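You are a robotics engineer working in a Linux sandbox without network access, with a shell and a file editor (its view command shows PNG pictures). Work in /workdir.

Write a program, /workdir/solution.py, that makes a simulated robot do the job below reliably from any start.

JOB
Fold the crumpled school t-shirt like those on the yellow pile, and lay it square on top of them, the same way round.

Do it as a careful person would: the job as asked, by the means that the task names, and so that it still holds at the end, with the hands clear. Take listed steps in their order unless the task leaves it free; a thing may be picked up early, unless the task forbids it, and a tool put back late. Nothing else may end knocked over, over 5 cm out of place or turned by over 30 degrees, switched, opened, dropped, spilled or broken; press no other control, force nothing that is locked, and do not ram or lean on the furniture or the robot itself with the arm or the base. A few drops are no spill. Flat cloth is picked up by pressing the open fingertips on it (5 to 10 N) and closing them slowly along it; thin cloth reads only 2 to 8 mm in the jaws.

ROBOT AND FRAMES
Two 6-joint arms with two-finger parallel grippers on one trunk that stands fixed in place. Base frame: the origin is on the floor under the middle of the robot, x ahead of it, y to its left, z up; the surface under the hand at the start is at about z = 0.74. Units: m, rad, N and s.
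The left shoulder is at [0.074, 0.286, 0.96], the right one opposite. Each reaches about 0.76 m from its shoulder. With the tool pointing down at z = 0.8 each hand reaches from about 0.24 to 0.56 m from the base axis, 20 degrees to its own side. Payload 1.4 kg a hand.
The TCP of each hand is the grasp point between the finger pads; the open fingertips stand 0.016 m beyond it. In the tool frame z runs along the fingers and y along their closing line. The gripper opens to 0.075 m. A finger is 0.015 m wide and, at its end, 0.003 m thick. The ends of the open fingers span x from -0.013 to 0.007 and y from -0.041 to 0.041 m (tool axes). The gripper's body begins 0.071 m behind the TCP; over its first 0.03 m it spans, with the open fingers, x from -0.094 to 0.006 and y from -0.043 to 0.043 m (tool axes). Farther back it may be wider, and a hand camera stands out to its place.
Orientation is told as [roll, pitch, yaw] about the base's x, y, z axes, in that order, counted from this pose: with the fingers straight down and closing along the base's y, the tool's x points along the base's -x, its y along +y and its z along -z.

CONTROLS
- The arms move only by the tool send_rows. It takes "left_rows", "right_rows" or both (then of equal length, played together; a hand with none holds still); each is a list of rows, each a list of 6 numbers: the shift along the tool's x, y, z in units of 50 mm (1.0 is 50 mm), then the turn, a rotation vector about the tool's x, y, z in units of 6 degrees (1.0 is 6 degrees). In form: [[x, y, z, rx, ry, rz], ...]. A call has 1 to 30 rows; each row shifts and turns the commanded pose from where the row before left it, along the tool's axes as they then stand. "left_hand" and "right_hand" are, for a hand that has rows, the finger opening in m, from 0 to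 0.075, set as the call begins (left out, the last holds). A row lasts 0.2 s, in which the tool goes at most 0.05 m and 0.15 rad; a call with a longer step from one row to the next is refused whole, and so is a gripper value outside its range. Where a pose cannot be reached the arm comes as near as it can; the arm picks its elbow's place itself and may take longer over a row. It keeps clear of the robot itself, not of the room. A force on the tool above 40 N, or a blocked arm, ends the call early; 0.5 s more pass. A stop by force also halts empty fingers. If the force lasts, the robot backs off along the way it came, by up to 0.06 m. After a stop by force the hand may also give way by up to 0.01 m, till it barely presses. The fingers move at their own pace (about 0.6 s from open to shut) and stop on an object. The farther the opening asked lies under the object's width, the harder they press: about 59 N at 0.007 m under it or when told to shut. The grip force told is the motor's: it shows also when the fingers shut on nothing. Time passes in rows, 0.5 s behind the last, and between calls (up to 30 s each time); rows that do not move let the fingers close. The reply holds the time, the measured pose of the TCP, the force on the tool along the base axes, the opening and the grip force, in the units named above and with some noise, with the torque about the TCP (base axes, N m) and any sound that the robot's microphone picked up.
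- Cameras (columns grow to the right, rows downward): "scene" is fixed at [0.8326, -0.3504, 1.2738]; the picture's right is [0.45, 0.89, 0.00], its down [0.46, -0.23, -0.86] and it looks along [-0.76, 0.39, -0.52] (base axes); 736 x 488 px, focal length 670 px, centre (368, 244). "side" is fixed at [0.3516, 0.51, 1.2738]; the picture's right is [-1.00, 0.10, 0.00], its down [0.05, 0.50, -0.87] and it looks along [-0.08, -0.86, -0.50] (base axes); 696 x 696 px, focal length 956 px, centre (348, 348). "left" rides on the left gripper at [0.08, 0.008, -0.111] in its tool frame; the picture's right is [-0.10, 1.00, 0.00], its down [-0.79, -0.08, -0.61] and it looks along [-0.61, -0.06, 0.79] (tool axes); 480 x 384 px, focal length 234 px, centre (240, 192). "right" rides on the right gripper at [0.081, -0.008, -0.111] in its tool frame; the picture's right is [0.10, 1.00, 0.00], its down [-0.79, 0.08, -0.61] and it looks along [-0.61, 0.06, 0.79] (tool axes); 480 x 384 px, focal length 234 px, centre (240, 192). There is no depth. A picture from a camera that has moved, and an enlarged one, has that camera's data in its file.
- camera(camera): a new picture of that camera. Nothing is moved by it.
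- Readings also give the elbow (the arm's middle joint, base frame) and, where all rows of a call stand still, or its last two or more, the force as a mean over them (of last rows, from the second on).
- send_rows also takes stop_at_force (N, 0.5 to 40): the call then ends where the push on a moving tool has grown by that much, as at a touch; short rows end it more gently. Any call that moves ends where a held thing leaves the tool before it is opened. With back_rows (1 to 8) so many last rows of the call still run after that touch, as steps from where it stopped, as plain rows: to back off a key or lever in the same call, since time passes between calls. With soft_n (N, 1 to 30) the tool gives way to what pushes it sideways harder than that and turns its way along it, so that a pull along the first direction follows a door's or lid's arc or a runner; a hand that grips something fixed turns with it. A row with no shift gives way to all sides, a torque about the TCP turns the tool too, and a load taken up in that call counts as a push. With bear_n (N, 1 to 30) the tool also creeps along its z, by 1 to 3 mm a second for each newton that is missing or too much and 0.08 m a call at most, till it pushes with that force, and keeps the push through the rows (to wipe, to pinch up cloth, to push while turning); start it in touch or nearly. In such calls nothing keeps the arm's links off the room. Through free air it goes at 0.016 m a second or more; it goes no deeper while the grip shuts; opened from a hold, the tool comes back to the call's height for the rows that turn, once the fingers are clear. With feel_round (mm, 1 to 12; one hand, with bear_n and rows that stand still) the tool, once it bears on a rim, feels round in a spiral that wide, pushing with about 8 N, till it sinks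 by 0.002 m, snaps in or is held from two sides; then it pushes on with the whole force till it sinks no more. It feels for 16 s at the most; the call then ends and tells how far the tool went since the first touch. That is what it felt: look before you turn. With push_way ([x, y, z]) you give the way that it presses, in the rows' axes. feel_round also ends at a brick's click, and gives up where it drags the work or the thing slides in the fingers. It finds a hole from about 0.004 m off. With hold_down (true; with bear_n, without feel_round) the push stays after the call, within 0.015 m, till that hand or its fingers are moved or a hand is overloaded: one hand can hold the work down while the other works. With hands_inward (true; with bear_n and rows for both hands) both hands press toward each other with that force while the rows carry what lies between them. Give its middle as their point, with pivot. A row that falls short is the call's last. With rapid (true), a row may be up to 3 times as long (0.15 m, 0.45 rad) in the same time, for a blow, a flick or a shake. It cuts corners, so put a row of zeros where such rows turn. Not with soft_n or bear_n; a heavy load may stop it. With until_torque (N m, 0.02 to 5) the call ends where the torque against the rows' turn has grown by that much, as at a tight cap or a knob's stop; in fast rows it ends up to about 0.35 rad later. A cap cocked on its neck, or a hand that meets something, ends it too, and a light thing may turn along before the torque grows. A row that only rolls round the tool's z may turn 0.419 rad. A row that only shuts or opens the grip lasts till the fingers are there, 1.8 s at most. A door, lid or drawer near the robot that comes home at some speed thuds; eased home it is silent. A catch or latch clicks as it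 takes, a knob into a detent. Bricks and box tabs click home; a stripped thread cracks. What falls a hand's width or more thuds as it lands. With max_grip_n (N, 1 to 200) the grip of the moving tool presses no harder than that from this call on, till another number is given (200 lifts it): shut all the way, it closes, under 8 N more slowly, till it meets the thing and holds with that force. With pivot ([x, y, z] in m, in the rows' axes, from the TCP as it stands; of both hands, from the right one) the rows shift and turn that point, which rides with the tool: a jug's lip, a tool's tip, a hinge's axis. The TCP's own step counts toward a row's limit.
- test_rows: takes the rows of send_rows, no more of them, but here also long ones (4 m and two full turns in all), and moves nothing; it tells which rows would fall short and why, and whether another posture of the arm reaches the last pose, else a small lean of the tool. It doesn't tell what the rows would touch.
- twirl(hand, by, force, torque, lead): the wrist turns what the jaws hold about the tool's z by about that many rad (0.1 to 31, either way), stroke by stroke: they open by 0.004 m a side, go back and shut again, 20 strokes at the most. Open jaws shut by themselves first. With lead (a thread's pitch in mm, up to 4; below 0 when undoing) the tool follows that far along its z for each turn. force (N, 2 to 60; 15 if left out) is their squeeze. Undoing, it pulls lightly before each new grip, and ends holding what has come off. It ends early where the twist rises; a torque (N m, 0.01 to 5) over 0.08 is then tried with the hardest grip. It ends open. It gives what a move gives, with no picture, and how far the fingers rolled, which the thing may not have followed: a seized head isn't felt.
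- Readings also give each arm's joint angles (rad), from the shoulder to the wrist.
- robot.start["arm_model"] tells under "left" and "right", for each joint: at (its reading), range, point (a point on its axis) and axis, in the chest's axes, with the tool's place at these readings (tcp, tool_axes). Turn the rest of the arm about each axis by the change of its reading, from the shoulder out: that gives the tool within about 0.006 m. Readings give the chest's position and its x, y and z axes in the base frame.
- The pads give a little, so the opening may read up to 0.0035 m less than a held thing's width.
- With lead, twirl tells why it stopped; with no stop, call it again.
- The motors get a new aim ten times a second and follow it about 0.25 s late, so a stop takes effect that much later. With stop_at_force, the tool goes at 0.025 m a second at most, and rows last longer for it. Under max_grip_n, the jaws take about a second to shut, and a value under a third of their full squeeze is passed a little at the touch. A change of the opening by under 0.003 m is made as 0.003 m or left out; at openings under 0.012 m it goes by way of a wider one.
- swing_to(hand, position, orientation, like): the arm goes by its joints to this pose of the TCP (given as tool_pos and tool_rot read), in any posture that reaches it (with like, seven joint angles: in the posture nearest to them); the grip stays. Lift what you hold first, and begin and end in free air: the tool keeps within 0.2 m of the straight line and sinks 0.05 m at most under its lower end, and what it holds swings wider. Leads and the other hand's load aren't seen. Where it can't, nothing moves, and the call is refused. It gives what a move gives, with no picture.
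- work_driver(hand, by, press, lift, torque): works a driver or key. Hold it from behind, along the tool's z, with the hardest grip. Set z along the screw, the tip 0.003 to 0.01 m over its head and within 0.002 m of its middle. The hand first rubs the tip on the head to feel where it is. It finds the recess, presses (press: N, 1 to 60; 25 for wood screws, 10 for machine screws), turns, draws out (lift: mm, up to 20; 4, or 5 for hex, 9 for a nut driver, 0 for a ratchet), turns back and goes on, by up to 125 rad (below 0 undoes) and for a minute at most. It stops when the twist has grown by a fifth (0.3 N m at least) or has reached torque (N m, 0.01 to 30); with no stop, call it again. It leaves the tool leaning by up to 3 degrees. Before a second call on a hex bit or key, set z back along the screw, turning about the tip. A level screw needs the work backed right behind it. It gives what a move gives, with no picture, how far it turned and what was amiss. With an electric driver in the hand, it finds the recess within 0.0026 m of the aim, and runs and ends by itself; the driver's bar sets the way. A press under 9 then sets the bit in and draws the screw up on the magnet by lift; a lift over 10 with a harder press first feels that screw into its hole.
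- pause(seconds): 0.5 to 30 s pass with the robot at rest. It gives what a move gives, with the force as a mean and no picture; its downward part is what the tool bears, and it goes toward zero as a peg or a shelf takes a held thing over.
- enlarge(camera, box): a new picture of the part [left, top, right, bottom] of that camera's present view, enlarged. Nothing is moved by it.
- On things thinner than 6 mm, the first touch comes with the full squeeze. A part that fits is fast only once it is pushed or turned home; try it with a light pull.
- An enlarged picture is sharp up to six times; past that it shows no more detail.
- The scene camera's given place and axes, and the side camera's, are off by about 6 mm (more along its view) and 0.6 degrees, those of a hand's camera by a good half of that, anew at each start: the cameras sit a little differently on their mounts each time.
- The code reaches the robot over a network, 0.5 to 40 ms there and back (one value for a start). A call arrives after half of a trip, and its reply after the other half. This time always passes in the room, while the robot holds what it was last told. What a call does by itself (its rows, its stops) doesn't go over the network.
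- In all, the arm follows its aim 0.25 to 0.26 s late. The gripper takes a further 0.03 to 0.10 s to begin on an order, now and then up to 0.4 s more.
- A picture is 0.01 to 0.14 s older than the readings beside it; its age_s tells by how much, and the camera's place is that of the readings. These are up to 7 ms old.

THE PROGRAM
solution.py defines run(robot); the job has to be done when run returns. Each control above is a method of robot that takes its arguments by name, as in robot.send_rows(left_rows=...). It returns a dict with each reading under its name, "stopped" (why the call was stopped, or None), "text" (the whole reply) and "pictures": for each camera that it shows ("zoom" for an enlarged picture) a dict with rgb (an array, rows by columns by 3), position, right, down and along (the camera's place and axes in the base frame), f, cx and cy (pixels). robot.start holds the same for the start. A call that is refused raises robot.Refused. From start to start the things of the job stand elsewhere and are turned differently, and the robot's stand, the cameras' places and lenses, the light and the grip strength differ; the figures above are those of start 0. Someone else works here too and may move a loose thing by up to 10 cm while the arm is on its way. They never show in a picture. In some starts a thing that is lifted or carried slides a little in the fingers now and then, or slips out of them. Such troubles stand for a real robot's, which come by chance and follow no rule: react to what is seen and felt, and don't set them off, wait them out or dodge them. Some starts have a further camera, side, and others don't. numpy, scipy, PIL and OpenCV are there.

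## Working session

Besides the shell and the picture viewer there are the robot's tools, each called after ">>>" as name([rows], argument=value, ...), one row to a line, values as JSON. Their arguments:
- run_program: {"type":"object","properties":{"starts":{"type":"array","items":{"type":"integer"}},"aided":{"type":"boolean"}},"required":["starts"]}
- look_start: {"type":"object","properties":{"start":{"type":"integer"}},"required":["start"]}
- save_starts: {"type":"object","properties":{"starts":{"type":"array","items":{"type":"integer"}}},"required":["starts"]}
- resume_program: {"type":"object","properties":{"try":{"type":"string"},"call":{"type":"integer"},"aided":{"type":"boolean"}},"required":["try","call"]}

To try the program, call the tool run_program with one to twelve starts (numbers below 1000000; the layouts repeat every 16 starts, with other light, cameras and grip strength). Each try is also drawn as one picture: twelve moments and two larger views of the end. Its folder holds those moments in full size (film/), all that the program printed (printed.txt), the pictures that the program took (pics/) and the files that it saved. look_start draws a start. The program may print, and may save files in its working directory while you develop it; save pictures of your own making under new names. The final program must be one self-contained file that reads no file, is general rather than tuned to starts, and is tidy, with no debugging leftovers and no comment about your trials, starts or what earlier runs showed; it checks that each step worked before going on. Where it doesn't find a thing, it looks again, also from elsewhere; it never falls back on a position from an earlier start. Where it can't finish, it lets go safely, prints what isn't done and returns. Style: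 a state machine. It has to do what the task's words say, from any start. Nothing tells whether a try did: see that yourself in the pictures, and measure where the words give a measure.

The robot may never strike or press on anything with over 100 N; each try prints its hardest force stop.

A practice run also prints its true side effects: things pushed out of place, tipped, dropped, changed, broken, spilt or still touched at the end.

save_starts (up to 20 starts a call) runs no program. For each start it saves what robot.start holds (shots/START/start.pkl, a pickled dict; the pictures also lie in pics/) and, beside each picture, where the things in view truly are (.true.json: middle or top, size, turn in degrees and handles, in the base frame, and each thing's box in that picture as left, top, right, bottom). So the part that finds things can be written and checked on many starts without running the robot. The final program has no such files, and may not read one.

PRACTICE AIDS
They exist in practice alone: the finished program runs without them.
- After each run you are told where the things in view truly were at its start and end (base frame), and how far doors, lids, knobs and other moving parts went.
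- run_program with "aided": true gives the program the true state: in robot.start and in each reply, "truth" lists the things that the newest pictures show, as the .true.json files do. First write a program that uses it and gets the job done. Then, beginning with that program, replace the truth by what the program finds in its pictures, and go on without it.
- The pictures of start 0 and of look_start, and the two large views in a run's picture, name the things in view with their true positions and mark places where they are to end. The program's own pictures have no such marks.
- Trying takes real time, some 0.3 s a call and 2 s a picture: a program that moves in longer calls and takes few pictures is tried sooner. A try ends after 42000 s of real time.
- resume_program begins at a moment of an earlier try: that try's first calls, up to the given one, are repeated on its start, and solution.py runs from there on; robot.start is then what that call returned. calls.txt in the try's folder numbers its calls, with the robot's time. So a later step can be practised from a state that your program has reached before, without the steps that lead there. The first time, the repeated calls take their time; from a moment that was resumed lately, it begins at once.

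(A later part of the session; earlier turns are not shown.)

View /tmp/v.png

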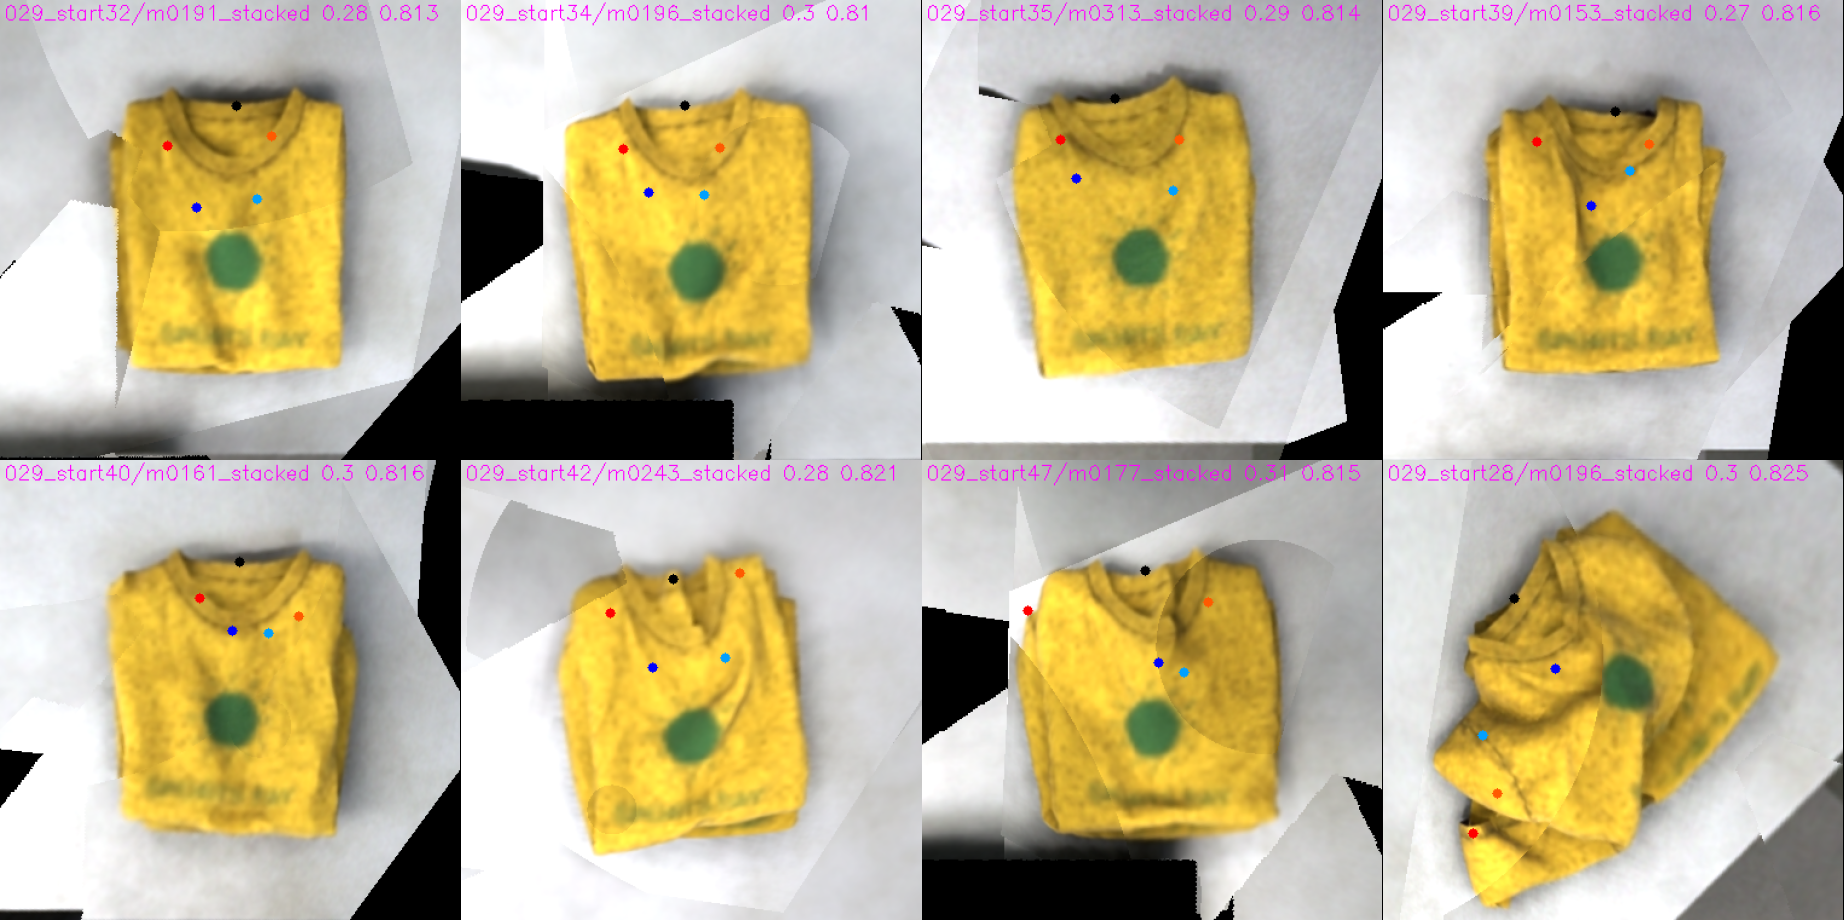

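```bash
cd /workdir; python dev/seq.py 029 4 460 0.36 '33,41:stock'; for s in 33 41; do echo == $s; grep -vE "^   [0-9]|truth" runs/029_start$s/log.txt | grep -vE "STATE (take_stock|recover)|pile" | cut -c1-170 | head -48; done; cat dev/src/40_shirt.py
```

```text
== 33
[0 0s 0] STATE survey
[36 39s 164] stock 0.231 0.268 [ 0.195 -0.556] [0.643 0.766] False
[36 39s 164] STATE take_tip
[40 47s 397] STATE start_afresh
[40 47s 397] STATE trail
[44 58s 820] trail right [ 0.39 -0.13] [ 0.5   -0.866] tip [ 0.104 -0.017]
[49 69s 1109] STATE trail
[52 78s 1418] trail right [ 0.39 -0.13] [ 0.5   -0.866] tip [ 0.007 -0.051]
[56 89s 1775] STATE try_span
[61 96s 2040] taut 0.437
[61 96s 2040] STATE lay_down
[61 96s 2040] spread 0.437 [ 0.42  -0.235] [1. 0.]
[67 107s 2297] stock 0.509 0.571 [ 0.724 -0.405] [-0.766  0.643] False
[67 107s 2297] STATE take_corners
[71 118s 2544] STATE spread
[74 125s 2766] taut 0.422
[74 125s 2766] STATE lay_down
[74 125s 2766] spread 0.422 [ 0.45 -0.25] [0.985 0.174]
[80 135s 2964] stock 0.609 0.691 [ 0.764 -0.425] [-0.766  0.643] False
[80 135s 2964] STATE take_corners
[80 135s 2964] SETBACK take_corners the shirt is out of reach
[96 156s 3029] stock 0.595 0.675 [ 0.76  -0.425] [-0.766  0.643] False
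[96 156s 3029] STATE take_corners
[96 156s 3030] SETBACK take_corners the shirt is out of reach
[112 174s 3080] stock 0.598 0.679 [ 0.76  -0.424] [-0.766  0.643] False
[112 174s 3080] STATE take_corners
[112 174s 3080] SETBACK take_corners the shirt is out of reach
[128 192s 3138] stock 0.597 0.677 [ 0.76  -0.424] [-0.766  0.643] False
[128 192s 3138] STATE take_tip
[132 204s 3535] STATE start_afresh
[132 204s 3535] STATE trail
[135 214s 3796] trail right [ 0.39 -0.13] [ 0.5   -0.866] tip [-0.06  0.04]
[140 223s 4124] STATE trail
[143 232s 4418] trail right [ 0.39 -0.13] [ 0.5   -0.866] tip [0.081 0.008]
[147 239s 4697] STATE try_span
[151 246s 5098] taut 0.337
[153 251s 5421] STATE trail
[156 260s 5723] trail right [ 0.39 -0.13] [ 0.5   -0.866] tip [ 0.044 -0.024]
[160 266s 5965] STATE try_span
[165 274s 6307] taut 0.382
[165 274s 6307] STATE lay_down
[165 274s 6307] spread 0.382 [ 0.45  -0.235] [0.985 0.174]
[171 285s 6490] stock 0.458 0.532 [ 0.78  -0.388] [-0.766  0.643] False
[171 285s 6490] STATE take_corners
[171 285s 6490] SETBACK take_corners the shirt is out of reach
[187 301s 6541] stock 0.452 0.525 [ 0.779 -0.402] [-0.766  0.643] False
[187 301s 6541] STATE take_corners
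[187 301s 6541] SETBACK take_corners the shirt is out of reach
== 41
[0 0s 0] STATE survey
[30 31s 138] stock 0.204 0.237 [0.082 0.125] [0.643 0.766] False
[30 31s 138] STATE take_tip
[34 43s 624] STATE start_afresh
[34 43s 624] STATE trail
[38 54s 1018] trail left [0.36 0.23] [0.5   0.866] tip [ 0.241 -0.135]
[43 66s 1324] STATE trail
[47 76s 1694] trail left [0.36 0.23] [0.5   0.866] tip [0.108 0.045]
[47 76s 1694] SETBACK trail the shirt is out of reach
[66 96s 1818] stock 0.289 0.336 [0.278 0.292] [0.643 0.766] False
[66 96s 1818] STATE take_tip
[70 108s 2052] STATE start_afresh
[70 108s 2053] STATE trail
[74 119s 2310] trail left [0.36 0.23] [0.5   0.866] tip [-0.045 -0.019]
[79 131s 2534] STATE trail
[83 142s 2790] trail left [0.36 0.23] [0.5   0.866] tip [-0.032 -0.088]
[87 152s 3038] STATE try_span
[92 160s 3327] taut 0.475
[92 160s 3327] STATE lay_down
[92 160s 3327] spread 0.475 [0.45  0.215] [ 0.985 -0.174]
[98 171s 3673] stock 0.464 0.529 [0.786 0.322] [-0.819 -0.574] False
[98 171s 3673] STATE take_corners
[98 171s 3674] SETBACK take_corners the shirt is out of reach
[114 188s 3723] stock 0.455 0.523 [0.734 0.016] [-0.574  0.819] False
[114 188s 3723] STATE take_corners
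[114 188s 3723] SETBACK take_corners the shirt is out of reach
[133 210s 3800] stock 0.456 0.525 [0.735 0.016] [-0.574  0.819] False
[133 210s 3800] STATE take_corners
[133 210s 3800] SETBACK take_corners the shirt is out of reach
[152 232s 3910] stock 0.456 0.524 [0.735 0.015] [-0.574  0.819] False
[152 232s 3910] STATE take_corners
[152 232s 3910] SETBACK take_corners the shirt is out of reach
[152 232s 3910] END recover the shirt is not folded
PATH survey take_tip start_afresh trail trail ! recover take_tip start_afresh trail trail try_span lay_down take_corners ! recover take_corners ! recover take_corners ! r

# ---------------------------------------------------------------- the shirt


class Cloth:
    """The shirt as it lies: its cells, its outline, and how pointed each place of the outline is."""

    def __init__(self, chart, mask):
        self.chart, self.grid, self.mask = chart, chart.grid, mask
        self.outline = self.grid.outline(mask)
        self.centre = self.grid.xy[mask].mean(0)
        self.area = mask.sum() * self.grid.cell ** 2
        kernel = disc(0.035 / self.grid.cell).astype(np.float32)
        layers = cv2.filter2D(at(self.grid.xy, 1.0) * mask[..., None], -1, kernel / kernel.sum())
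        sums = layers[tuple(np.round(self.grid.index(self.outline)).astype(int).T)]
        self.bluntness = sums[:, 2]
        self.inward = unit(sums[:, :2] / sums[:, 2:] - self.outline)
        smooth = ndimage.gaussian_filter1d(self.bluntness, 2, mode='wrap')
        self.corners = np.flatnonzero((smooth < 0.4) & (smooth == ndimage.minimum_filter1d(smooth, 31, mode='wrap')))

    def badge(self, height):
        """Where the badge shows on the cloth, which is about so thick; None if it does not."""
        spots = grown(grown(self.chart.badge & self.mask, -4), 4)
        if not spots.any():
            return None
        rough = at(np.median(self.grid.xy[spots], 0), TABLE + height)
        exact = find_badge(self.chart.views, rough)
        return rough if exact is None else exact

    def grip_at(self, index, depth=0.018):
        """The spot just inside a place of the outline, and the way inwards from there."""
        return self.outline[index] + depth * self.inward[index], self.inward[index]

    def tip_towards(self, way, near=None, within=0.09):
        """The place of the outline that lies farthest along a way, among those near a point."""
        score = self.outline @ unit(way) - 0.03 * self.bluntness
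        if near is not None:
            score -= 3 * np.maximum(np.linalg.norm(self.outline - near, axis=1) - within, 0)
        return np.argmax(score)

    def edge(self, first, last):
        """The shorter stretch of the outline from one of its places to another."""
        steps = int(wrap(last - first, len(self.outline)))
        return self.outline.take(first + np.sign(steps) * np.arange(abs(steps) + 1), 0, mode='wrap')

    def notch(self, first, last):
        """The depth of the hollow in the outline within a sleeve's length of one place, on the way to another."""
        edge = self.edge(first, last).astype(np.float32)
        hull = cv2.convexHull(np.r_[edge, [self.centre]].astype(np.float32))
        return max(cv2.pointPolygonTest(hull, point.tolist(), True) for point in edge[np.linalg.norm(edge - edge[0], axis=1) < 0.15])

    def held_corners(self, ends):
        """The places of the outline at which the shirt was let go, near two points."""
        back = unit(ends.mean(0) - self.centre)
        return [self.tip_towards(unit(end - other) + 0.5 * back, end, 0.05) for end, other in (ends, ends[::-1])]

    def find_hem(self, held):
        """The frame of the hem, if it shows as a straight edge between two corners, one of them neither held nor a cuff."""
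        def free(corner):
            plain = all(self.notch(corner, corner + step) < 0.04 for step in (-110, 110))
            return plain and all(np.linalg.norm(self.outline[corner] - self.outline[other]) > 0.07 for other in held)

        options = [(0.03, None)]
        for pair in itertools.combinations(self.corners, 2):
            edge = self.edge(*pair)
            half, frame = np.linalg.norm(edge[-1] - edge[0]) / 2, Frame((edge[0] + edge[-1]) / 2, across(edge[-1] - edge[0]))
            if 0.12 < half < 0.168 and any(self.bluntness[corner] < 0.33 and free(corner) for corner in pair):
                frame.way *= np.sign(frame.local(self.centre)[0])
                along, sideways = frame.local(edge).T
                behind = self.grid.sample(self.mask, frame.place(beaded([(0.07, -half), (0.07, half)]))).mean()
                bend = np.ptp(along[np.abs(sideways) < half - 0.025])
                options.append((bend + 0.4 * abs(half - HEM[1]) + 0.03 * (1 - behind), frame))
        return min(options, key=cheapest)[1]

    def likely_sleeves(self, held):
        """A corner that hung low and the held one that is its mate: a sleeve has its armpit on the side away from the other."""
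        line, options = Frame(self.outline[held[0]], across(np.subtract(*self.outline[held]))), []
        for corner, (end, other) in itertools.product(self.corners, (held, held[::-1])):
            apart, beside = np.linalg.norm(self.outline[[end, other]] - self.outline[corner], axis=1)
            if min(apart, beside) > 0.1:
                score = min(self.notch(corner, other), 0.04) - self.notch(corner, end) - 0.2 * self.bluntness[corner]
                options.append((-score - 0.2 * apart - 0.1 * abs(line.local(self.outline[corner])[0]), (corner, end)))
        return min(options, key=cheapest, default=(0, None))[1]


# The flat shirt: how far each corner lies from the hem and from the middle line.
HEM, ARMPIT, CUFF, SLEEVE, SHOULDER, COLLAR, NECK = HALF_SHIRT = np.array(
    [(0, 0.155), (0.255, 0.157), (0.248, 0.203), (0.332, 0.246), (0.382, 0.14), (0.425, 0.05), (0.413, 0)])
SHIRT = np.r_[HALF_SHIRT, HALF_SHIRT[-2::-1] * [1, -1]]
# Its outline with the sleeves curled in a little: flat, with the collar flopped over, and with its right side beneath.
FLAT, BODY, HALF_FOLDED = (np.clip(beaded(np.r_[SHIRT, SHIRT[:1]]), (0, right), (top, 0.23))
                           for top, right in ((1, -0.23), (0.35, -0.23), (1, -0.09)))
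# The points of that outline that keep their places: the hem, the sides, the shoulders and the collar.
RIM = FLAT[(FLAT[:, 0] < 0.21) | (FLAT[:, 0] > 0.38)]
LOWER = RIM[:, 0] < 0.3


def match(cloth, pattern):
    """How much a pattern and the cloth can have in common, up to one, and the frame in which they do."""
    grid, patch = around(cloth.centre, 0.5, 0.008), around((0, 0), 0.32, 0.008)
    mask, options = cloth.grid.sample(cloth.mask, grid.xy), []
    for angle in np.radians(np.arange(0, 360, 5)):
        frame = Frame(-0.2 * heading(angle), heading(angle))
        inside = blur(patch.fill(frame.place(pattern)), 1) > 0.68
        common = cv2.matchTemplate(mask, inside.astype(np.float32), cv2.TM_CCORR)
        corner = grid.place(np.unravel_index(common.argmax(), common.shape))
        options.append((common.max() / (inside.sum() + mask.sum() - common.max()), Frame(corner - patch.low + frame.origin, frame.way)))
    return max(options, key=cheapest)


def settle(frame, cloth, points):
    """The frame adjusted so that points of the pattern lie on the cloth's outline, and how far each stays outside."""
    depth = -depth_in(cloth.mask, cloth.grid)

    def moved(change):
        return Frame(frame.origin + change[:2], heading(bearing(frame.way) + change[2] / 0.2))

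    def misses(change):
        return cloth.grid.sample(depth, moved(change[:3] * 0.01).place(points))

    found = np.zeros(3)
    for scale in (0.03, 0.015):
        found = optimize.least_squares(misses, found, lambda x: optimize.approx_fprime(x, misses, 0.2),
                                       loss='cauchy', f_scale=scale).x
    return moved(found * 0.01), misses(found)
```

View /tmp/v.png

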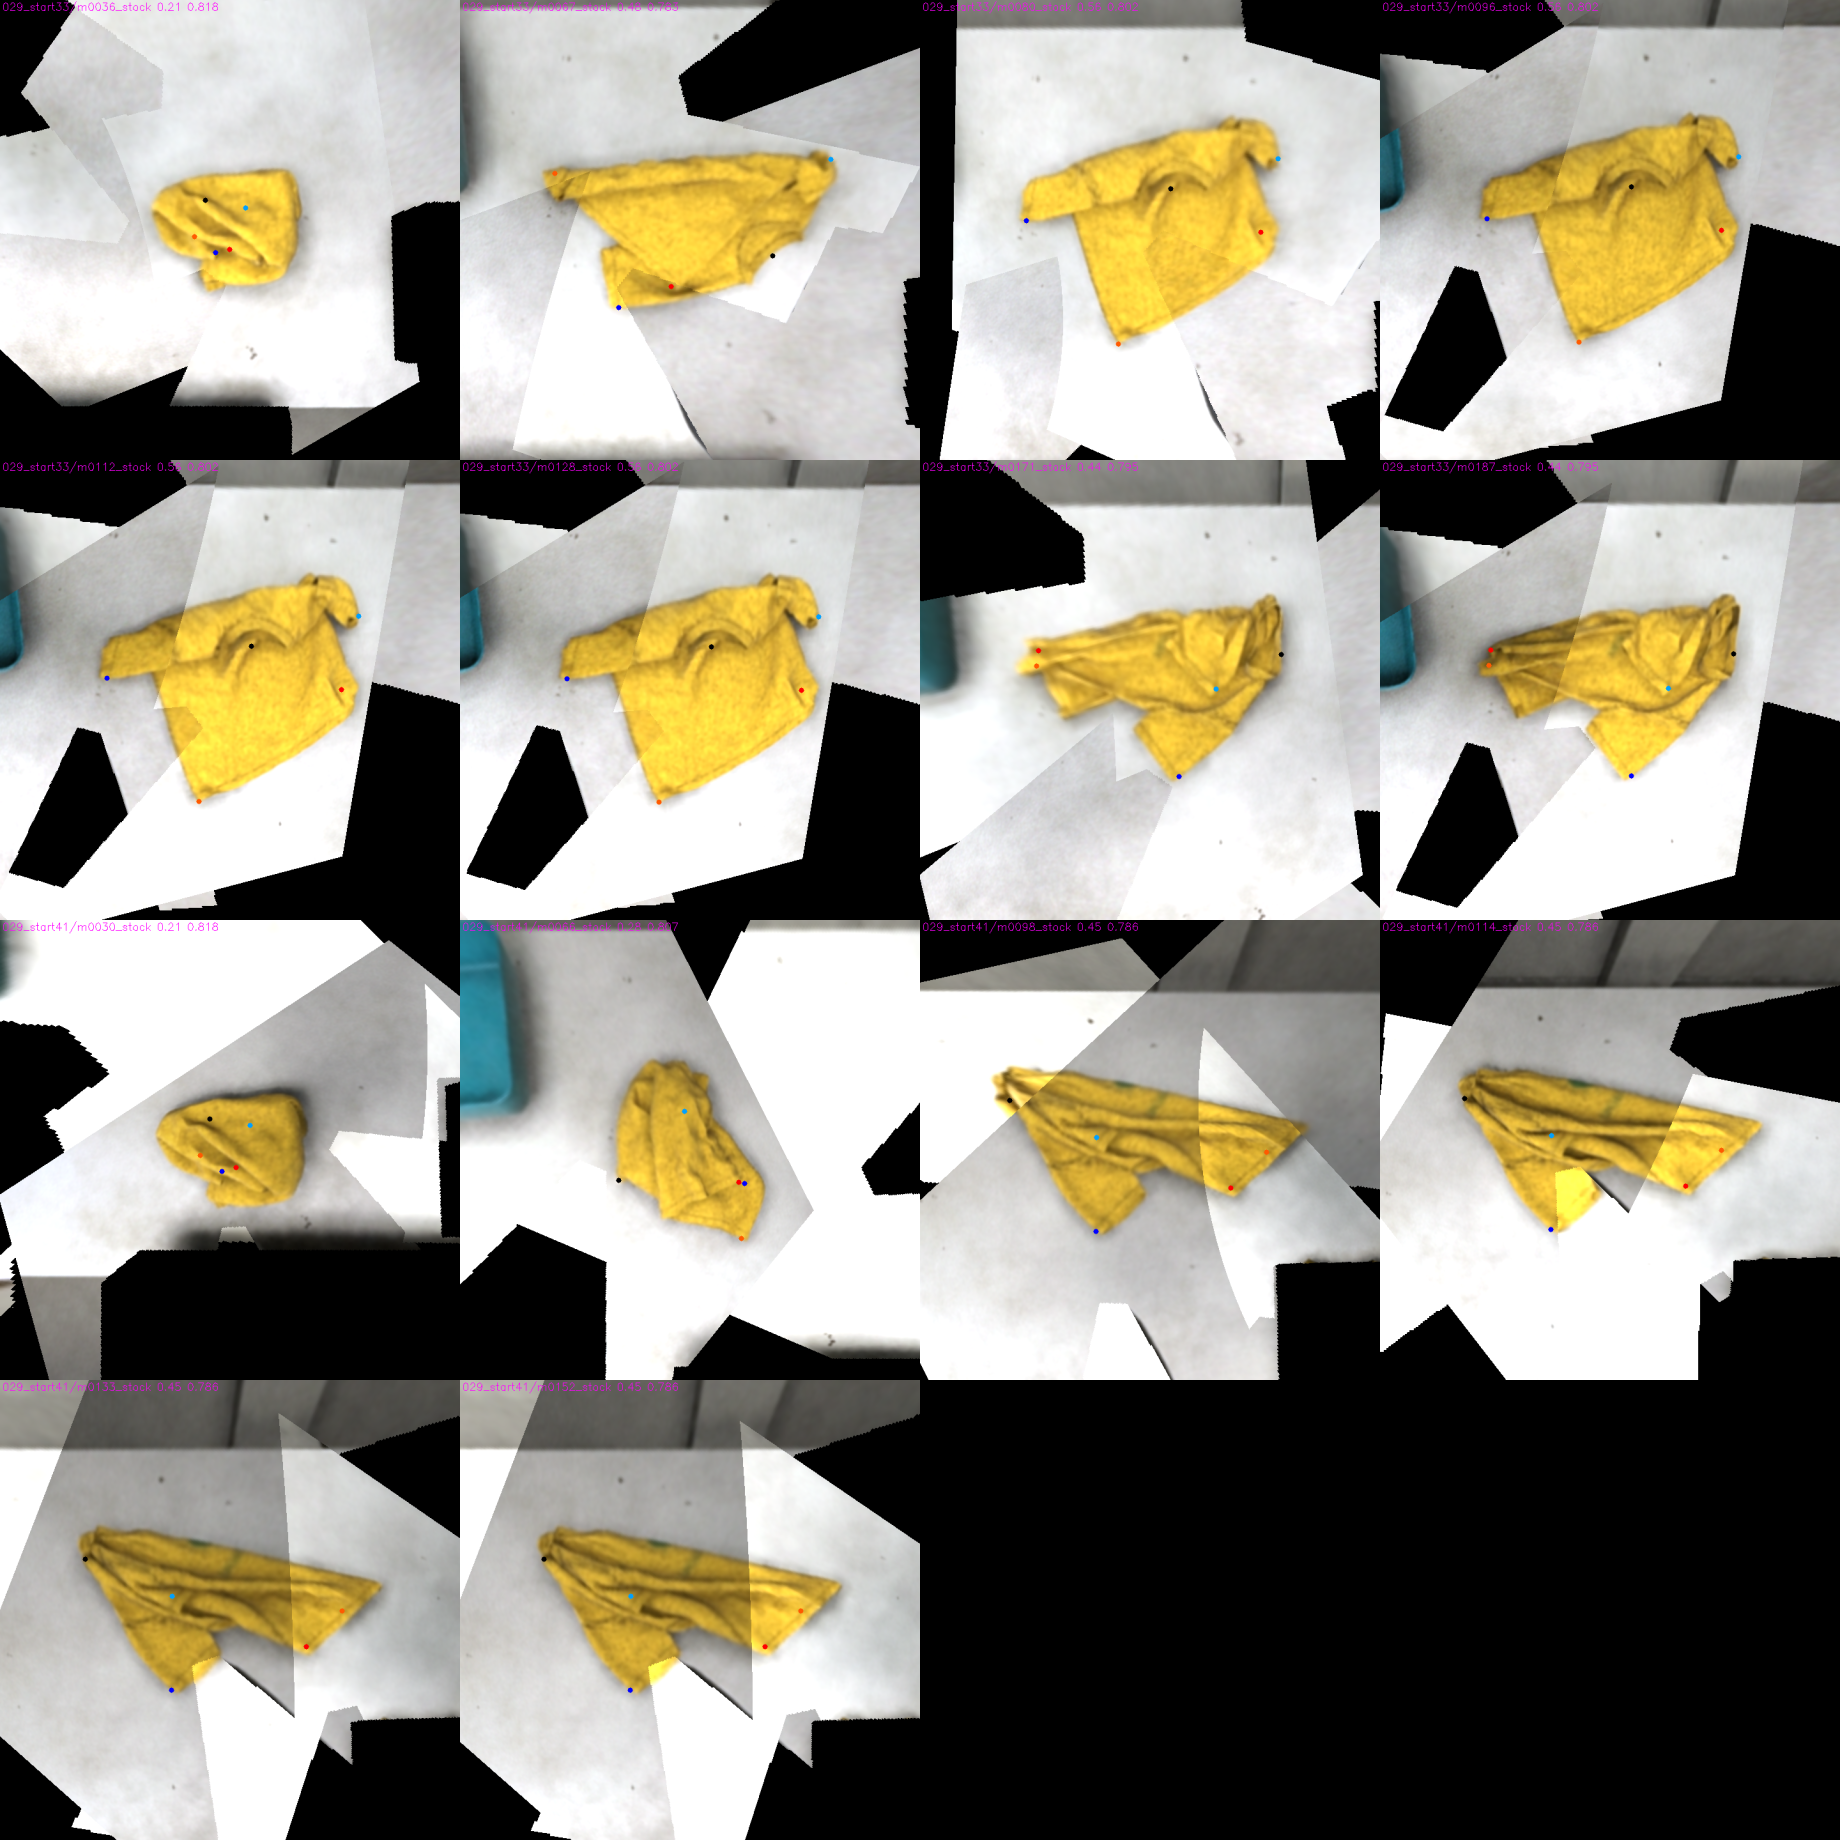

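```bash
cd /workdir; L=runs/029_start37/log.txt; awk '/^\[7[0-9] /,/^\[84 /' $L | grep -v truth | cut -c1-330 | head -40; echo ...; awk '/^\[18[0-4] /,/^\[185 /' $L | grep -v truth| cut -c1-330 | head -14; echo ...;  awk '/^\[29[0-9] .*STATE stack/,/END/' $L | grep -v truth | cut -c1-260 | head -60
```

```text
[70 108s 1773] STATE take_stock
[70 108s 1773] stock 0.683 0.718 [ 0.719 -0.394] [-0.707  0.707] False
[70 108s 1773] STATE take_corners
   71 112.0s dt3.8 real8 l n9 tip[ 0.623 -0.042  0.815] lag[-0.  0.  5.] F[-8.2, 4.5, -0.3] w0.04 | r n9 tip[ 0.349 -0.301  0.811] lag[4. 1. 1.] F[1.5, 0.3, 0.5] w0.0402 ['rapid', 'left_hand', 'right_hand'] 
   72 113.1s dt1.1 real12 l n3 tip[ 0.628 -0.045  0.751] lag[ 4. -3.  6.] F[-6.1, 3.6, 4.2] w0.04 | r n3 tip[ 0.347 -0.301  0.743] lag[ 2. -0. -1.] F[-2.9, -0.4, 1.8] w0.0402 [] 
   73 114.0s dt0.9 real28 l n2 tip[ 0.63  -0.048  0.75 ] lag[ 7. -6.  6.] F[-3.9, 2.5, 4.9] w0.04 | r n2 tip[ 0.347 -0.302  0.741] lag[ 1. -1. -3.] F[-1.9, -0.1, 2.9] w0.04 ['bear_n'] 
   74 115.0s dt1.0 real30 l n2 tip[ 0.632 -0.05   0.75 ] lag[ 9. -8.  5.] F[-4.2, 2.5, 5.1] w0.04 | r n2 tip[ 0.347 -0.302  0.74 ] lag[ 1. -1. -4.] F[-2.7, 0.5, 7.7] w0.04 ['bear_n'] 
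   75 116.9s dt1.9 real68 l n1 tip[ 0.632 -0.053  0.75 ] lag[  9. -11.   6.] F[-3.1, 1.4, 3.1] w0.0029 | r n1 tip[ 0.348 -0.304  0.74 ] lag[ 2. -3.  6.] F[-1.0, 0.0, 6.8] w0.0029 ['max_grip_n', 'left_hand', 'right_hand'] 
[75 117s 1920] STATE spread
   76 121.3s dt4.4 real133 l n15 tip[ 0.253 -0.036  1.214] lag[ 3. -3. -6.] F[0.9, -1.9, 0.9] w0.0029 | r n15 tip[ 0.315 -0.404  1.222] lag[-0.  3.  2.] F[0.7, -0.6, 3.0] w0.0028 [] 
   77 122.4s dt1.1 real28 l n2 tip[ 0.25  -0.021  1.217] lag[-0. -3.  3.] F[2.2, -4.3, 4.2] w0.0029 | r n2 tip[ 0.32 -0.42  1.22] lag[ 3.  1. -3.] F[-0.3, 0.8, 2.8] w0.0028 [] 
   78 123.2s dt0.8 real24 l n1 tip[ 0.246 -0.008  1.22 ] lag[-1. -8.  6.] F[2.4, -5.3, 2.5] w0.0029 | r n1 tip[ 0.324 -0.433  1.217] lag[ 4.  6. -6.] F[-2.1, 4.4, -3.4] w0.0028 [] 
   79 124.0s dt0.8 real23 l n1 tip[0.248 0.002 1.226] lag[  4. -16.  12.] F[2.6, -8.8, 2.5] w0.0029 | r n1 tip[ 0.329 -0.441  1.215] lag[ 6. 14. -9.] F[-1.4, 9.0, -3.7] w0.0028 [] 
[79 124s 2130] taut 0.43
[79 124s 2130] STATE lay_down
[79 124s 2130] spread 0.43 [ 0.45  -0.175] [0.985 0.174]
   80 129.5s dt5.5 real152 l n21 tip[0.605 0.065 0.772] lag[-4. -6.  2.] F[2.9, -1.6, 0.6] w0.0029 | r n21 tip[ 0.704 -0.357  0.814] lag[17. -5. 46.] F[-9.1, 4.5, 34.9] w0.0027 [] 
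   81 130.2s dt0.7 real23 l n1 tip[0.605 0.064 0.771] lag[-3. -4.  1.] F[4.8, -2.0, -0.8] w0.03 | r n1 tip[ 0.717 -0.358  0.83 ] lag[21. -3. 46.] F[-7.4, 1.1, 6.9] w0.0043 ['left_hand', 'right_hand'] [('stopped', 'stopped in row 1 (right hand): the force on the tool passed its limit at 41 N (the readings are from after the stop)
[81 130s 2305] SETBACK lay_down a move was stopped: stopped in row 1 (right hand): the force on the tool passed its limit at 41 N (the readings are from after the stop); the commanded pose is now the measured one
[81 130s 2305] STATE recover
   82 131.5s dt1.3 real30 l n1 tip[0.606 0.065 0.773] lag[1. 1. 1.] F[-4.7, 1.3, 0.1] w0.075 | r n1 tip[ 0.708 -0.357  0.82 ] lag[ -7.   0. -11.] F[-9.2, 0.2, 0.5] w0.075 ['left_hand', 'right_hand'] [('stops so far', '1, the hardest at 41 N')]
   83 132.2s dt0.7 real2 l n3 tip[0.606 0.065 0.773] lag[  2.   0. -76.] F[-3.9, 0.2, -0.1] w0.075 | r n3 tip[ 0.695 -0.358  0.801] lag[-15.   1. -54.] F[-25.9, -0.8, -6.2] w0.075 [] [('stopped', 'stopped in row 1 (right hand): the force on the tool passed its limit at 40 N (the readings are from after the stop); the commanded p
[83 132s 2338] SETBACK recover a move was stopped: stopped in row 1 (right hand): the force on the tool passed its limit at 40 N (the readings are from after the stop); the commanded pose is now the measured one
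[83 132s 2338] STATE recover
   84 133.7s dt1.5 real3 l n1 tip[0.606 0.065 0.773] lag[-0.  0.  0.] F[1.3, -0.7, 0.6] w0.075 | r n1 tip[ 0.689 -0.357  0.793] lag[-5.  1. -9.] F[8.6, -0.6, -1.4] w0.075 ['left_hand', 'right_hand'] [('stops so far', '2, the hardest at 41 N')]
   85 135.0s dt1.3 real3 l n3 tip[0.605 0.065 0.851] lag[-0. -0.  1.] F[8.2, -3.4, -0.8] w0.075 | r n3 tip[ 0.691 -0.357  0.846] lag[-4.  1. -5.] F[-8.8, 0.9, -0.4] w0.075 [] [('stops so far', '2, the hardest at 41 N')]
   86 137.9s dt2.9 real6 r n11 tip[ 0.35  -0.444  1.181] lag[-0. -1. -2.] F[0.0, -0.1, 2.6] w0.075 ['rapid', 'right_hand'] [('stops so far', '2, the hardest at 41 N')]
   88 140.3s dt2.4 real6 r n7 tip[ 0.425 -0.612  1.04 ] lag[10. -4.  4.] F[-4.3, 2.1, -4.6] w0.075 ['rapid', 'right_hand'] [('stops so far', '2, the hardest at 41 N')]
   90 142.3s dt2.0 real4 r n6 tip[ 0.375 -0.586  1.181] lag[ 1.  1. -2.] F[2.1, -1.4, 2.7] w0.075 ['rapid', 'right_hand'] [('stops so far', '2, the hardest at 41 N')]
[91 142s 2365] pile [ 0.351 -0.643] [-0.042  0.999] 0.7841987029198417 0.12872022857839904 0.11062901876954101 [-0.01   0.009] 0.971616073234154
   92 145.1s dt2.8 real6 r n6 tip[ 0.35  -0.443  1.185] lag[-1. -0.  2.] F[0.8, 0.1, 2.1] w0.075 ['rapid', 'right_hand'] [('stops so far', '2, the hardest at 41 N')]
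   94 147.3s dt2.2 real4 r n7 tip[ 0.424 -0.61   1.039] lag[ 9. -2.  3.] F[-2.4, 0.9, -4.1] w0.075 ['rapid', 'right_hand'] [('stops so far', '2, the hardest at 41 N')]
   96 149.4s dt2.1 real4 r n6 tip[ 0.373 -0.588  1.181] lag[-1. -2. -2.] F[1.7, -1.6, 3.5] w0.075 ['rapid', 'right_hand'] [('stops so far', '2, the hardest at 41 N')]
[97 149s 2385] pile [ 0.403 -0.666] [1.    0.022] 0.777175609442062 0.21011920992298286 0.1794388147640334 [-0.032  0.002] 0.9958746054207381
   98 153.6s dt4.2 real9 l n12 tip[0.214 0.112 1.11 ] lag[-1.  3.  3.] F[1.6, -0.3, 1.6] w0.075 | r n12 tip[ 0.363 -0.094  1.087] lag[-0.  2.  1.] F[0.1, 1.1, 1.4] w0.075 ['rapid', 'left_hand', 'right_hand'] [('stops so far', '2, the hardest at 41 N')]
   101 156.2s dt2.6 real6 l n8 tip[0.367 0.236 1.107] lag[-0.  3. -0.] F[-0.7, 0.5, -0.9] w0.075 | r n8 tip[ 0.365 -0.31   1.119] lag[ 2. -2.  4.] F[0.5, 0.8, -0.1] w0.075 ['rapid', 'left_hand', 'right_hand'] [('stops so far', '2, the hardest at 41 N')]
   104 158.4s dt2.2 real5 l n6 tip[0.49  0.202 1.075] lag[-1. -2. -3.] F[-1.1, -0.3, -0.4] w0.075 | r n6 tip[ 0.447 -0.457  1.144] lag[ 3. -1.  4.] F[-3.9, -0.7, -4.3] w0.075 ['rapid', 'left_hand', 'right_hand'] [('stops so far', '2, the hardest at 41 N')]
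   107 162.5s dt4.1 real9 l n9 tip[0.404 0.057 1.136] lag[ 1. -2. -2.] F[3.1, 0.1, 1.6] w0.075 | r n9 tip[ 0.366 -0.096  1.082] lag[ 3.  0. -3.] F[0.7, 2.7, 1.5] w0.075 ['rapid', 'left_hand', 'right_hand'] [('stops so far', '2, the hardest at 41 N')]
   110 164.7s dt2.2 real6 l n6 tip[0.529 0.07  1.105] lag[ 0. -1. -1.] F[-4.2, 1.3, -2.0] w0.075 | r n6 tip[ 0.471 -0.153  1.094] lag[0. 1. 2.] F[-2.5, -1.8, -2.5] w0.075 ['rapid', 'left_hand', 'right_hand'] [('stops so far', '2, the hardest at 41 N')]
[112 165s 2435] STATE take_stock
...
[183 314s 6295] STATE take_stock
[183 314s 6295] stock 0.661 0.683 [ 0.738 -0.055] [-0.819 -0.574] False
[183 314s 6295] STATE take_corners
   184 317.6s dt3.9 real23 l n9 tip[ 0.371 -0.075  0.81 ] lag[-0. -2. -0.] F[1.1, -2.2, -0.6] w0.0402 | r n9 tip[ 0.619 -0.44   0.814] lag[7. 2. 5.] F[-3.4, -0.1, -1.2] w0.0398 ['rapid', 'left_hand', 'right_hand'] [('stopped', 'stopped in row 9 (right hand): the arm was blocked; the commanded pose is now the measured one'), ('st
[184 318s 6319] SETBACK take_corners a move was stopped: stopped in row 9 (right hand): the arm was blocked; the commanded pose is now the measured one
[184 318s 6319] STATE recover
   185 318.6s dt1.0 real3 l n1 tip[ 0.371 -0.075  0.809] lag[-0.  0. -0.] F[-0.5, 0.4, 0.3] w0.075 | r n1 tip[ 0.615 -0.44   0.816] lag[-3.  1.  2.] F[-5.1, 0.7, -0.8] w0.0748 ['left_hand', 'right_hand'] [('stops so far', '3, the hardest at 41 N')]
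   186 319.6s dt1.0 real3 l n2 tip[ 0.371 -0.075  0.847] lag[-0.  0. -3.] F[4.9, -3.9, -1.6] w0.075 | r n2 tip[ 0.614 -0.439  0.852] lag[-5.  1.  2.] F[7.1, -1.4, 1.2] w0.0748 [] [('stops so far', '3, the hardest at 41 N')]
   187 322.3s dt2.7 real6 r n10 tip[ 0.348 -0.448  1.179] lag[-3. -6. -2.] F[0.8, 1.0, 2.6] w0.0748 ['rapid', 'right_hand'] [('stops so far', '3, the hardest at 41 N')]
   189 324.5s dt2.2 real5 r n7 tip[ 0.415 -0.611  1.035] lag[ 1. -5. -2.] F[-3.5, 1.9, -2.3] w0.0748 ['rapid', 'right_hand'] [('stops so far', '3, the hardest at 41 N')]
   191 326.4s dt1.9 real5 r n6 tip[ 0.376 -0.588  1.181] lag[ 2. -2. -2.] F[0.8, -0.3, 0.2] w0.0748 ['rapid', 'right_hand'] [('stops so far', '3, the hardest at 41 N')]
[192 326s 6345] pile [ 0.402 -0.666] [1.    0.022] 0.7767143883071171 0.21052310152619078 0.17986358895813345 [-0.032  0.002] 0.995947740296416
   193 330.4s dt4.0 real8 l n12 tip[0.321 0.224 1.145] lag[ 1.  2. -1.] F[-0.1, 0.5, -0.2] w0.075 | r n12 tip[ 0.365 -0.091  1.082] lag[ 1.  5. -3.] F[0.5, 2.0, 2.0] w0.0748 ['rapid', 'left_hand', 'right_hand'] [('stops so far', '3, the hardest at 41 N')]
   196 333.0s dt2.6 real4 l n8 tip[0.293 0.07  1.174] lag[-2.  2. -1.] F[-0.9, 0.5, -1.9] w0.075 | r n8 tip[ 0.378 -0.36   1.097] lag[ 4.  1. -1.] F[1.4, 0.4, 1.1] w0.0748 ['rapid', 'left_hand', 'right_hand'] [('stops so far', '3, the hardest at 41 N')]
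...
[295 504s 8560] STATE stack
[295 504s 8561] stack right 0.61 [-1.544  0.016 -0.611] [ 0.552 -0.664] [ 0.305 -0.667]
   296 506.8s dt2.8 real10 l n5 tip[0.292 0.361 0.981] lag[-2. -0. -0.] F[3.3, 0.5, 1.6] w0.075 | r n5 tip[ 0.562 -0.671  0.832] lag[ 9. -6. 24.] F[-4.1, 6.6, 14.8] w0.0403 ['rapid', 'right_hand'] [('stops so far', '3, the hardest at 41 N')]
   297 508.1s dt1.3 real8 r n4 tip[ 0.537 -0.657  0.764] lag[-14.   7.  18.] F[0.6, 10.3, 30.9] w0.0407 [] [('stops so far', '3, the hardest at 41 N')]
   298 509.0s dt0.9 real7 r n2 tip[ 0.539 -0.657  0.774] lag[-12.   8.  28.] F[0.3, 5.8, 25.6] w0.0407 ['bear_n'] [('stops so far', '3, the hardest at 41 N')]
   299 510.8s dt1.8 real21 r n1 tip[ 0.533 -0.664  0.776] lag[-19.   2.   7.] F[-5.6, 6.1, 23.5] w0.0 ['max_grip_n', 'right_hand'] [('stops so far', '3, the hardest at 41 N')]
   300 511.9s dt1.1 real11 r n3 tip[ 0.554 -0.664  0.78 ] lag[-4.  1.  0.] F[-6.8, 4.0, 9.6] w0.04 ['right_hand'] [('stops so far', '3, the hardest at 41 N')]
   301 513.0s dt1.1 real13 r n2 tip[ 0.564 -0.676  0.791] lag[  4. -11.  47.] F[-9.0, 4.7, 0.9] w0.04 [] [('stopped', 'stopped in row 2 (right hand): the force on the tool passed its limit at 46 N (the readings are from after the stop); the commanded pose is n
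[301 513s 8631] SETBACK stack a move was stopped: stopped in row 2 (right hand): the force on the tool passed its limit at 46 N (the readings are from after the stop); the commanded pose is now the measured one
[301 513s 8631] STATE recover
   302 514.1s dt1.1 real16 l n1 tip[0.292 0.36  0.981] lag[-1. -0. -0.] F[0.1, 0.2, 0.7] w0.075 | r n1 tip[ 0.568 -0.675  0.79 ] lag[ 4.  1. -1.] F[-1.8, 1.5, 2.5] w0.0749 ['left_hand', 'right_hand'] [('stops so far', '4, the hardest at 46 N')]
   303 515.7s dt1.6 real11 r n5 tip[ 0.564 -0.674  0.847] lag[-0.  2. -3.] F[2.3, -1.1, 0.6] w0.075 [] [('stops so far', '4, the hardest at 46 N')]
   304 519.7s dt4.0 real11 r n16 tip[ 0.351 -0.445  1.176] lag[ 1. -2. -6.] F[0.8, 1.6, 2.8] w0.075 ['rapid', 'right_hand'] [('stops so far', '4, the hardest at 46 N')]
   306 521.9s dt2.2 real8 r n7 tip[ 0.418 -0.612  1.04 ] lag[ 3. -5.  3.] F[-5.4, 3.6, -4.1] w0.075 ['rapid', 'right_hand'] [('stops so far', '4, the hardest at 46 N')]
   308 524.0s dt2.1 real10 r n6 tip[ 0.374 -0.586  1.185] lag[-0. -0.  2.] F[1.4, -0.6, 3.2] w0.075 ['rapid', 'right_hand'] [('stops so far', '4, the hardest at 46 N')]
[309 524s 8691] pile [ 0.409 -0.673] [ 1.    -0.025] 0.7760530885504349 0.21535931603394934 0.1832003035379241 [-0.035  0.   ] 0.9910302368512333
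   310 528.0s dt4.0 real12 l n12 tip[0.254 0.225 1.009] lag[-1.  0.  1.] F[0.4, 0.1, -0.8] w0.075 | r n12 tip[ 0.36  -0.099  1.083] lag[-3. -2. -3.] F[1.4, 3.0, 2.1] w0.075 ['rapid', 'left_hand', 'right_hand'] [('stops so far', '4, the hardest at 46 N')]
   313 531.0s dt3.0 real7 l n10 tip[0.403 0.185 1.048] lag[-1. -2. -3.] F[-1.6, 1.3, 0.0] w0.075 | r n10 tip[ 0.379 -0.363  1.1  ] lag[ 4. -2.  2.] F[0.3, -0.9, -0.4] w0.075 ['rapid', 'left_hand', 'right_hand'] [('stops so far', '4, the hardest at 46 N')]
   316 533.5s dt2.5 real10 l n8 tip[0.433 0.218 1.152] lag[-3.  0. -1.] F[1.0, -1.0, -1.3] w0.075 | r n8 tip[ 0.513 -0.098  1.084] lag[4. 5. 4.] F[-0.5, -0.7, 1.3] w0.075 ['rapid', 'left_hand', 'right_hand'] [('stops so far', '4, the hardest at 46 N')]
   319 537.8s dt4.3 real11 l n10 tip[0.436 0.218 1.154] lag[-0.  1.  0.] F[-1.2, 0.2, -0.6] w0.075 | r n10 tip[ 0.547 -0.522  1.08 ] lag[ 7.  4. -1.] F[-4.7, 0.2, -4.1] w0.075 ['rapid', 'left_hand', 'right_hand'] [('stops so far', '4, the hardest at 46 N')]
   322 541.1s dt3.3 real7 l n6 tip[0.339 0.117 1.17 ] lag[ 1. -1.  1.] F[0.2, -0.1, -0.5] w0.075 | r n6 tip[ 0.484 -0.513  1.17 ] lag[-5. -0.  2.] F[2.6, -0.3, 2.8] w0.075 ['rapid', 'left_hand', 'right_hand'] [('stops so far', '4, the hardest at 46 N')]
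[324 541s 8752] STATE take_stock
[324 541s 8753] packet [ 0.652 -0.659] [1.    0.014] [0.209 0.186 0.969 0.01 ] [-0.026 -0.007] 0.7678909496081683
[324 541s 8753] STATE stage
[324 541s 8753] STATE stack
[324 541s 8753] stack right 0.62 [-1.557  0.009 -0.611] [ 0.552 -0.661] [ 0.316 -0.67 ]
   325 545.5s dt4.4 real14 l n11 tip[0.295 0.361 0.982] lag[1. 1. 1.] F[-0.2, -0.1, 1.3] w0.075 | r n11 tip[ 0.549 -0.66   0.802] lag[-3.  1. -8.] F[3.6, -1.7, 0.1] w0.0398 ['rapid', 'right_hand'] [('stops so far', '4, the hardest at 46 N')]
   326 546.7s dt1.2 real17 r n3 tip[ 0.555 -0.665  0.764] lag[ 3. -4. 20.] F[-0.4, 5.3, 21.5] w0.0399 [] [('stops so far', '4, the hardest at 46 N')]
   327 547.6s dt0.9 real18 r n2 tip[ 0.555 -0.663  0.765] lag[ 2. -2. 21.] F[2.7, 2.4, 16.2] w0.0398 ['bear_n'] [('stops so far', '4, the hardest at 46 N')]
   328 549.4s dt1.8 real28 r n1 tip[ 0.548 -0.664  0.765] lag[-4. -2.  5.] F[1.3, 1.8, 15.1] w0.0 ['max_grip_n', 'right_hand'] [('stops so far', '4, the hardest at 46 N')]
   329 550.5s dt1.1 real17 r n3 tip[ 0.568 -0.666  0.782] lag[ 9. -4.  3.] F[-7.2, 4.0, 5.0] w0.0399 ['right_hand'] [('stops so far', '4, the hardest at 46 N')]
   330 551.6s dt1.1 real16 r n2 tip[ 0.557 -0.66   0.762] lag[-2.  1. 18.] F[-0.5, 8.1, 29.3] w0.04 [] [('stops so far', '4, the hardest at 46 N')]
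   331 552.6s dt1.0 real13 r n2 tip[ 0.555 -0.658  0.763] lag[-4.  4. 19.] F[2.6, 3.0, 21.1] w0.04 ['bear_n'] [('stops so far', '4, the hardest at 46 N')]
   332 554.1s dt1.5 real19 r n1 tip[ 0.543 -0.657  0.763] lag[-15.   4.   8.] F[-0.3, 2.4, 21.8] w0.0 ['max_grip_n', 'right_hand'] [('stops so far', '4, the hardest at 46 N')]
[332 554s 8894] SETBACK stack the fingers shut on nothing
[332 554s 8895] END recover the folded shirt is not on the pile
```

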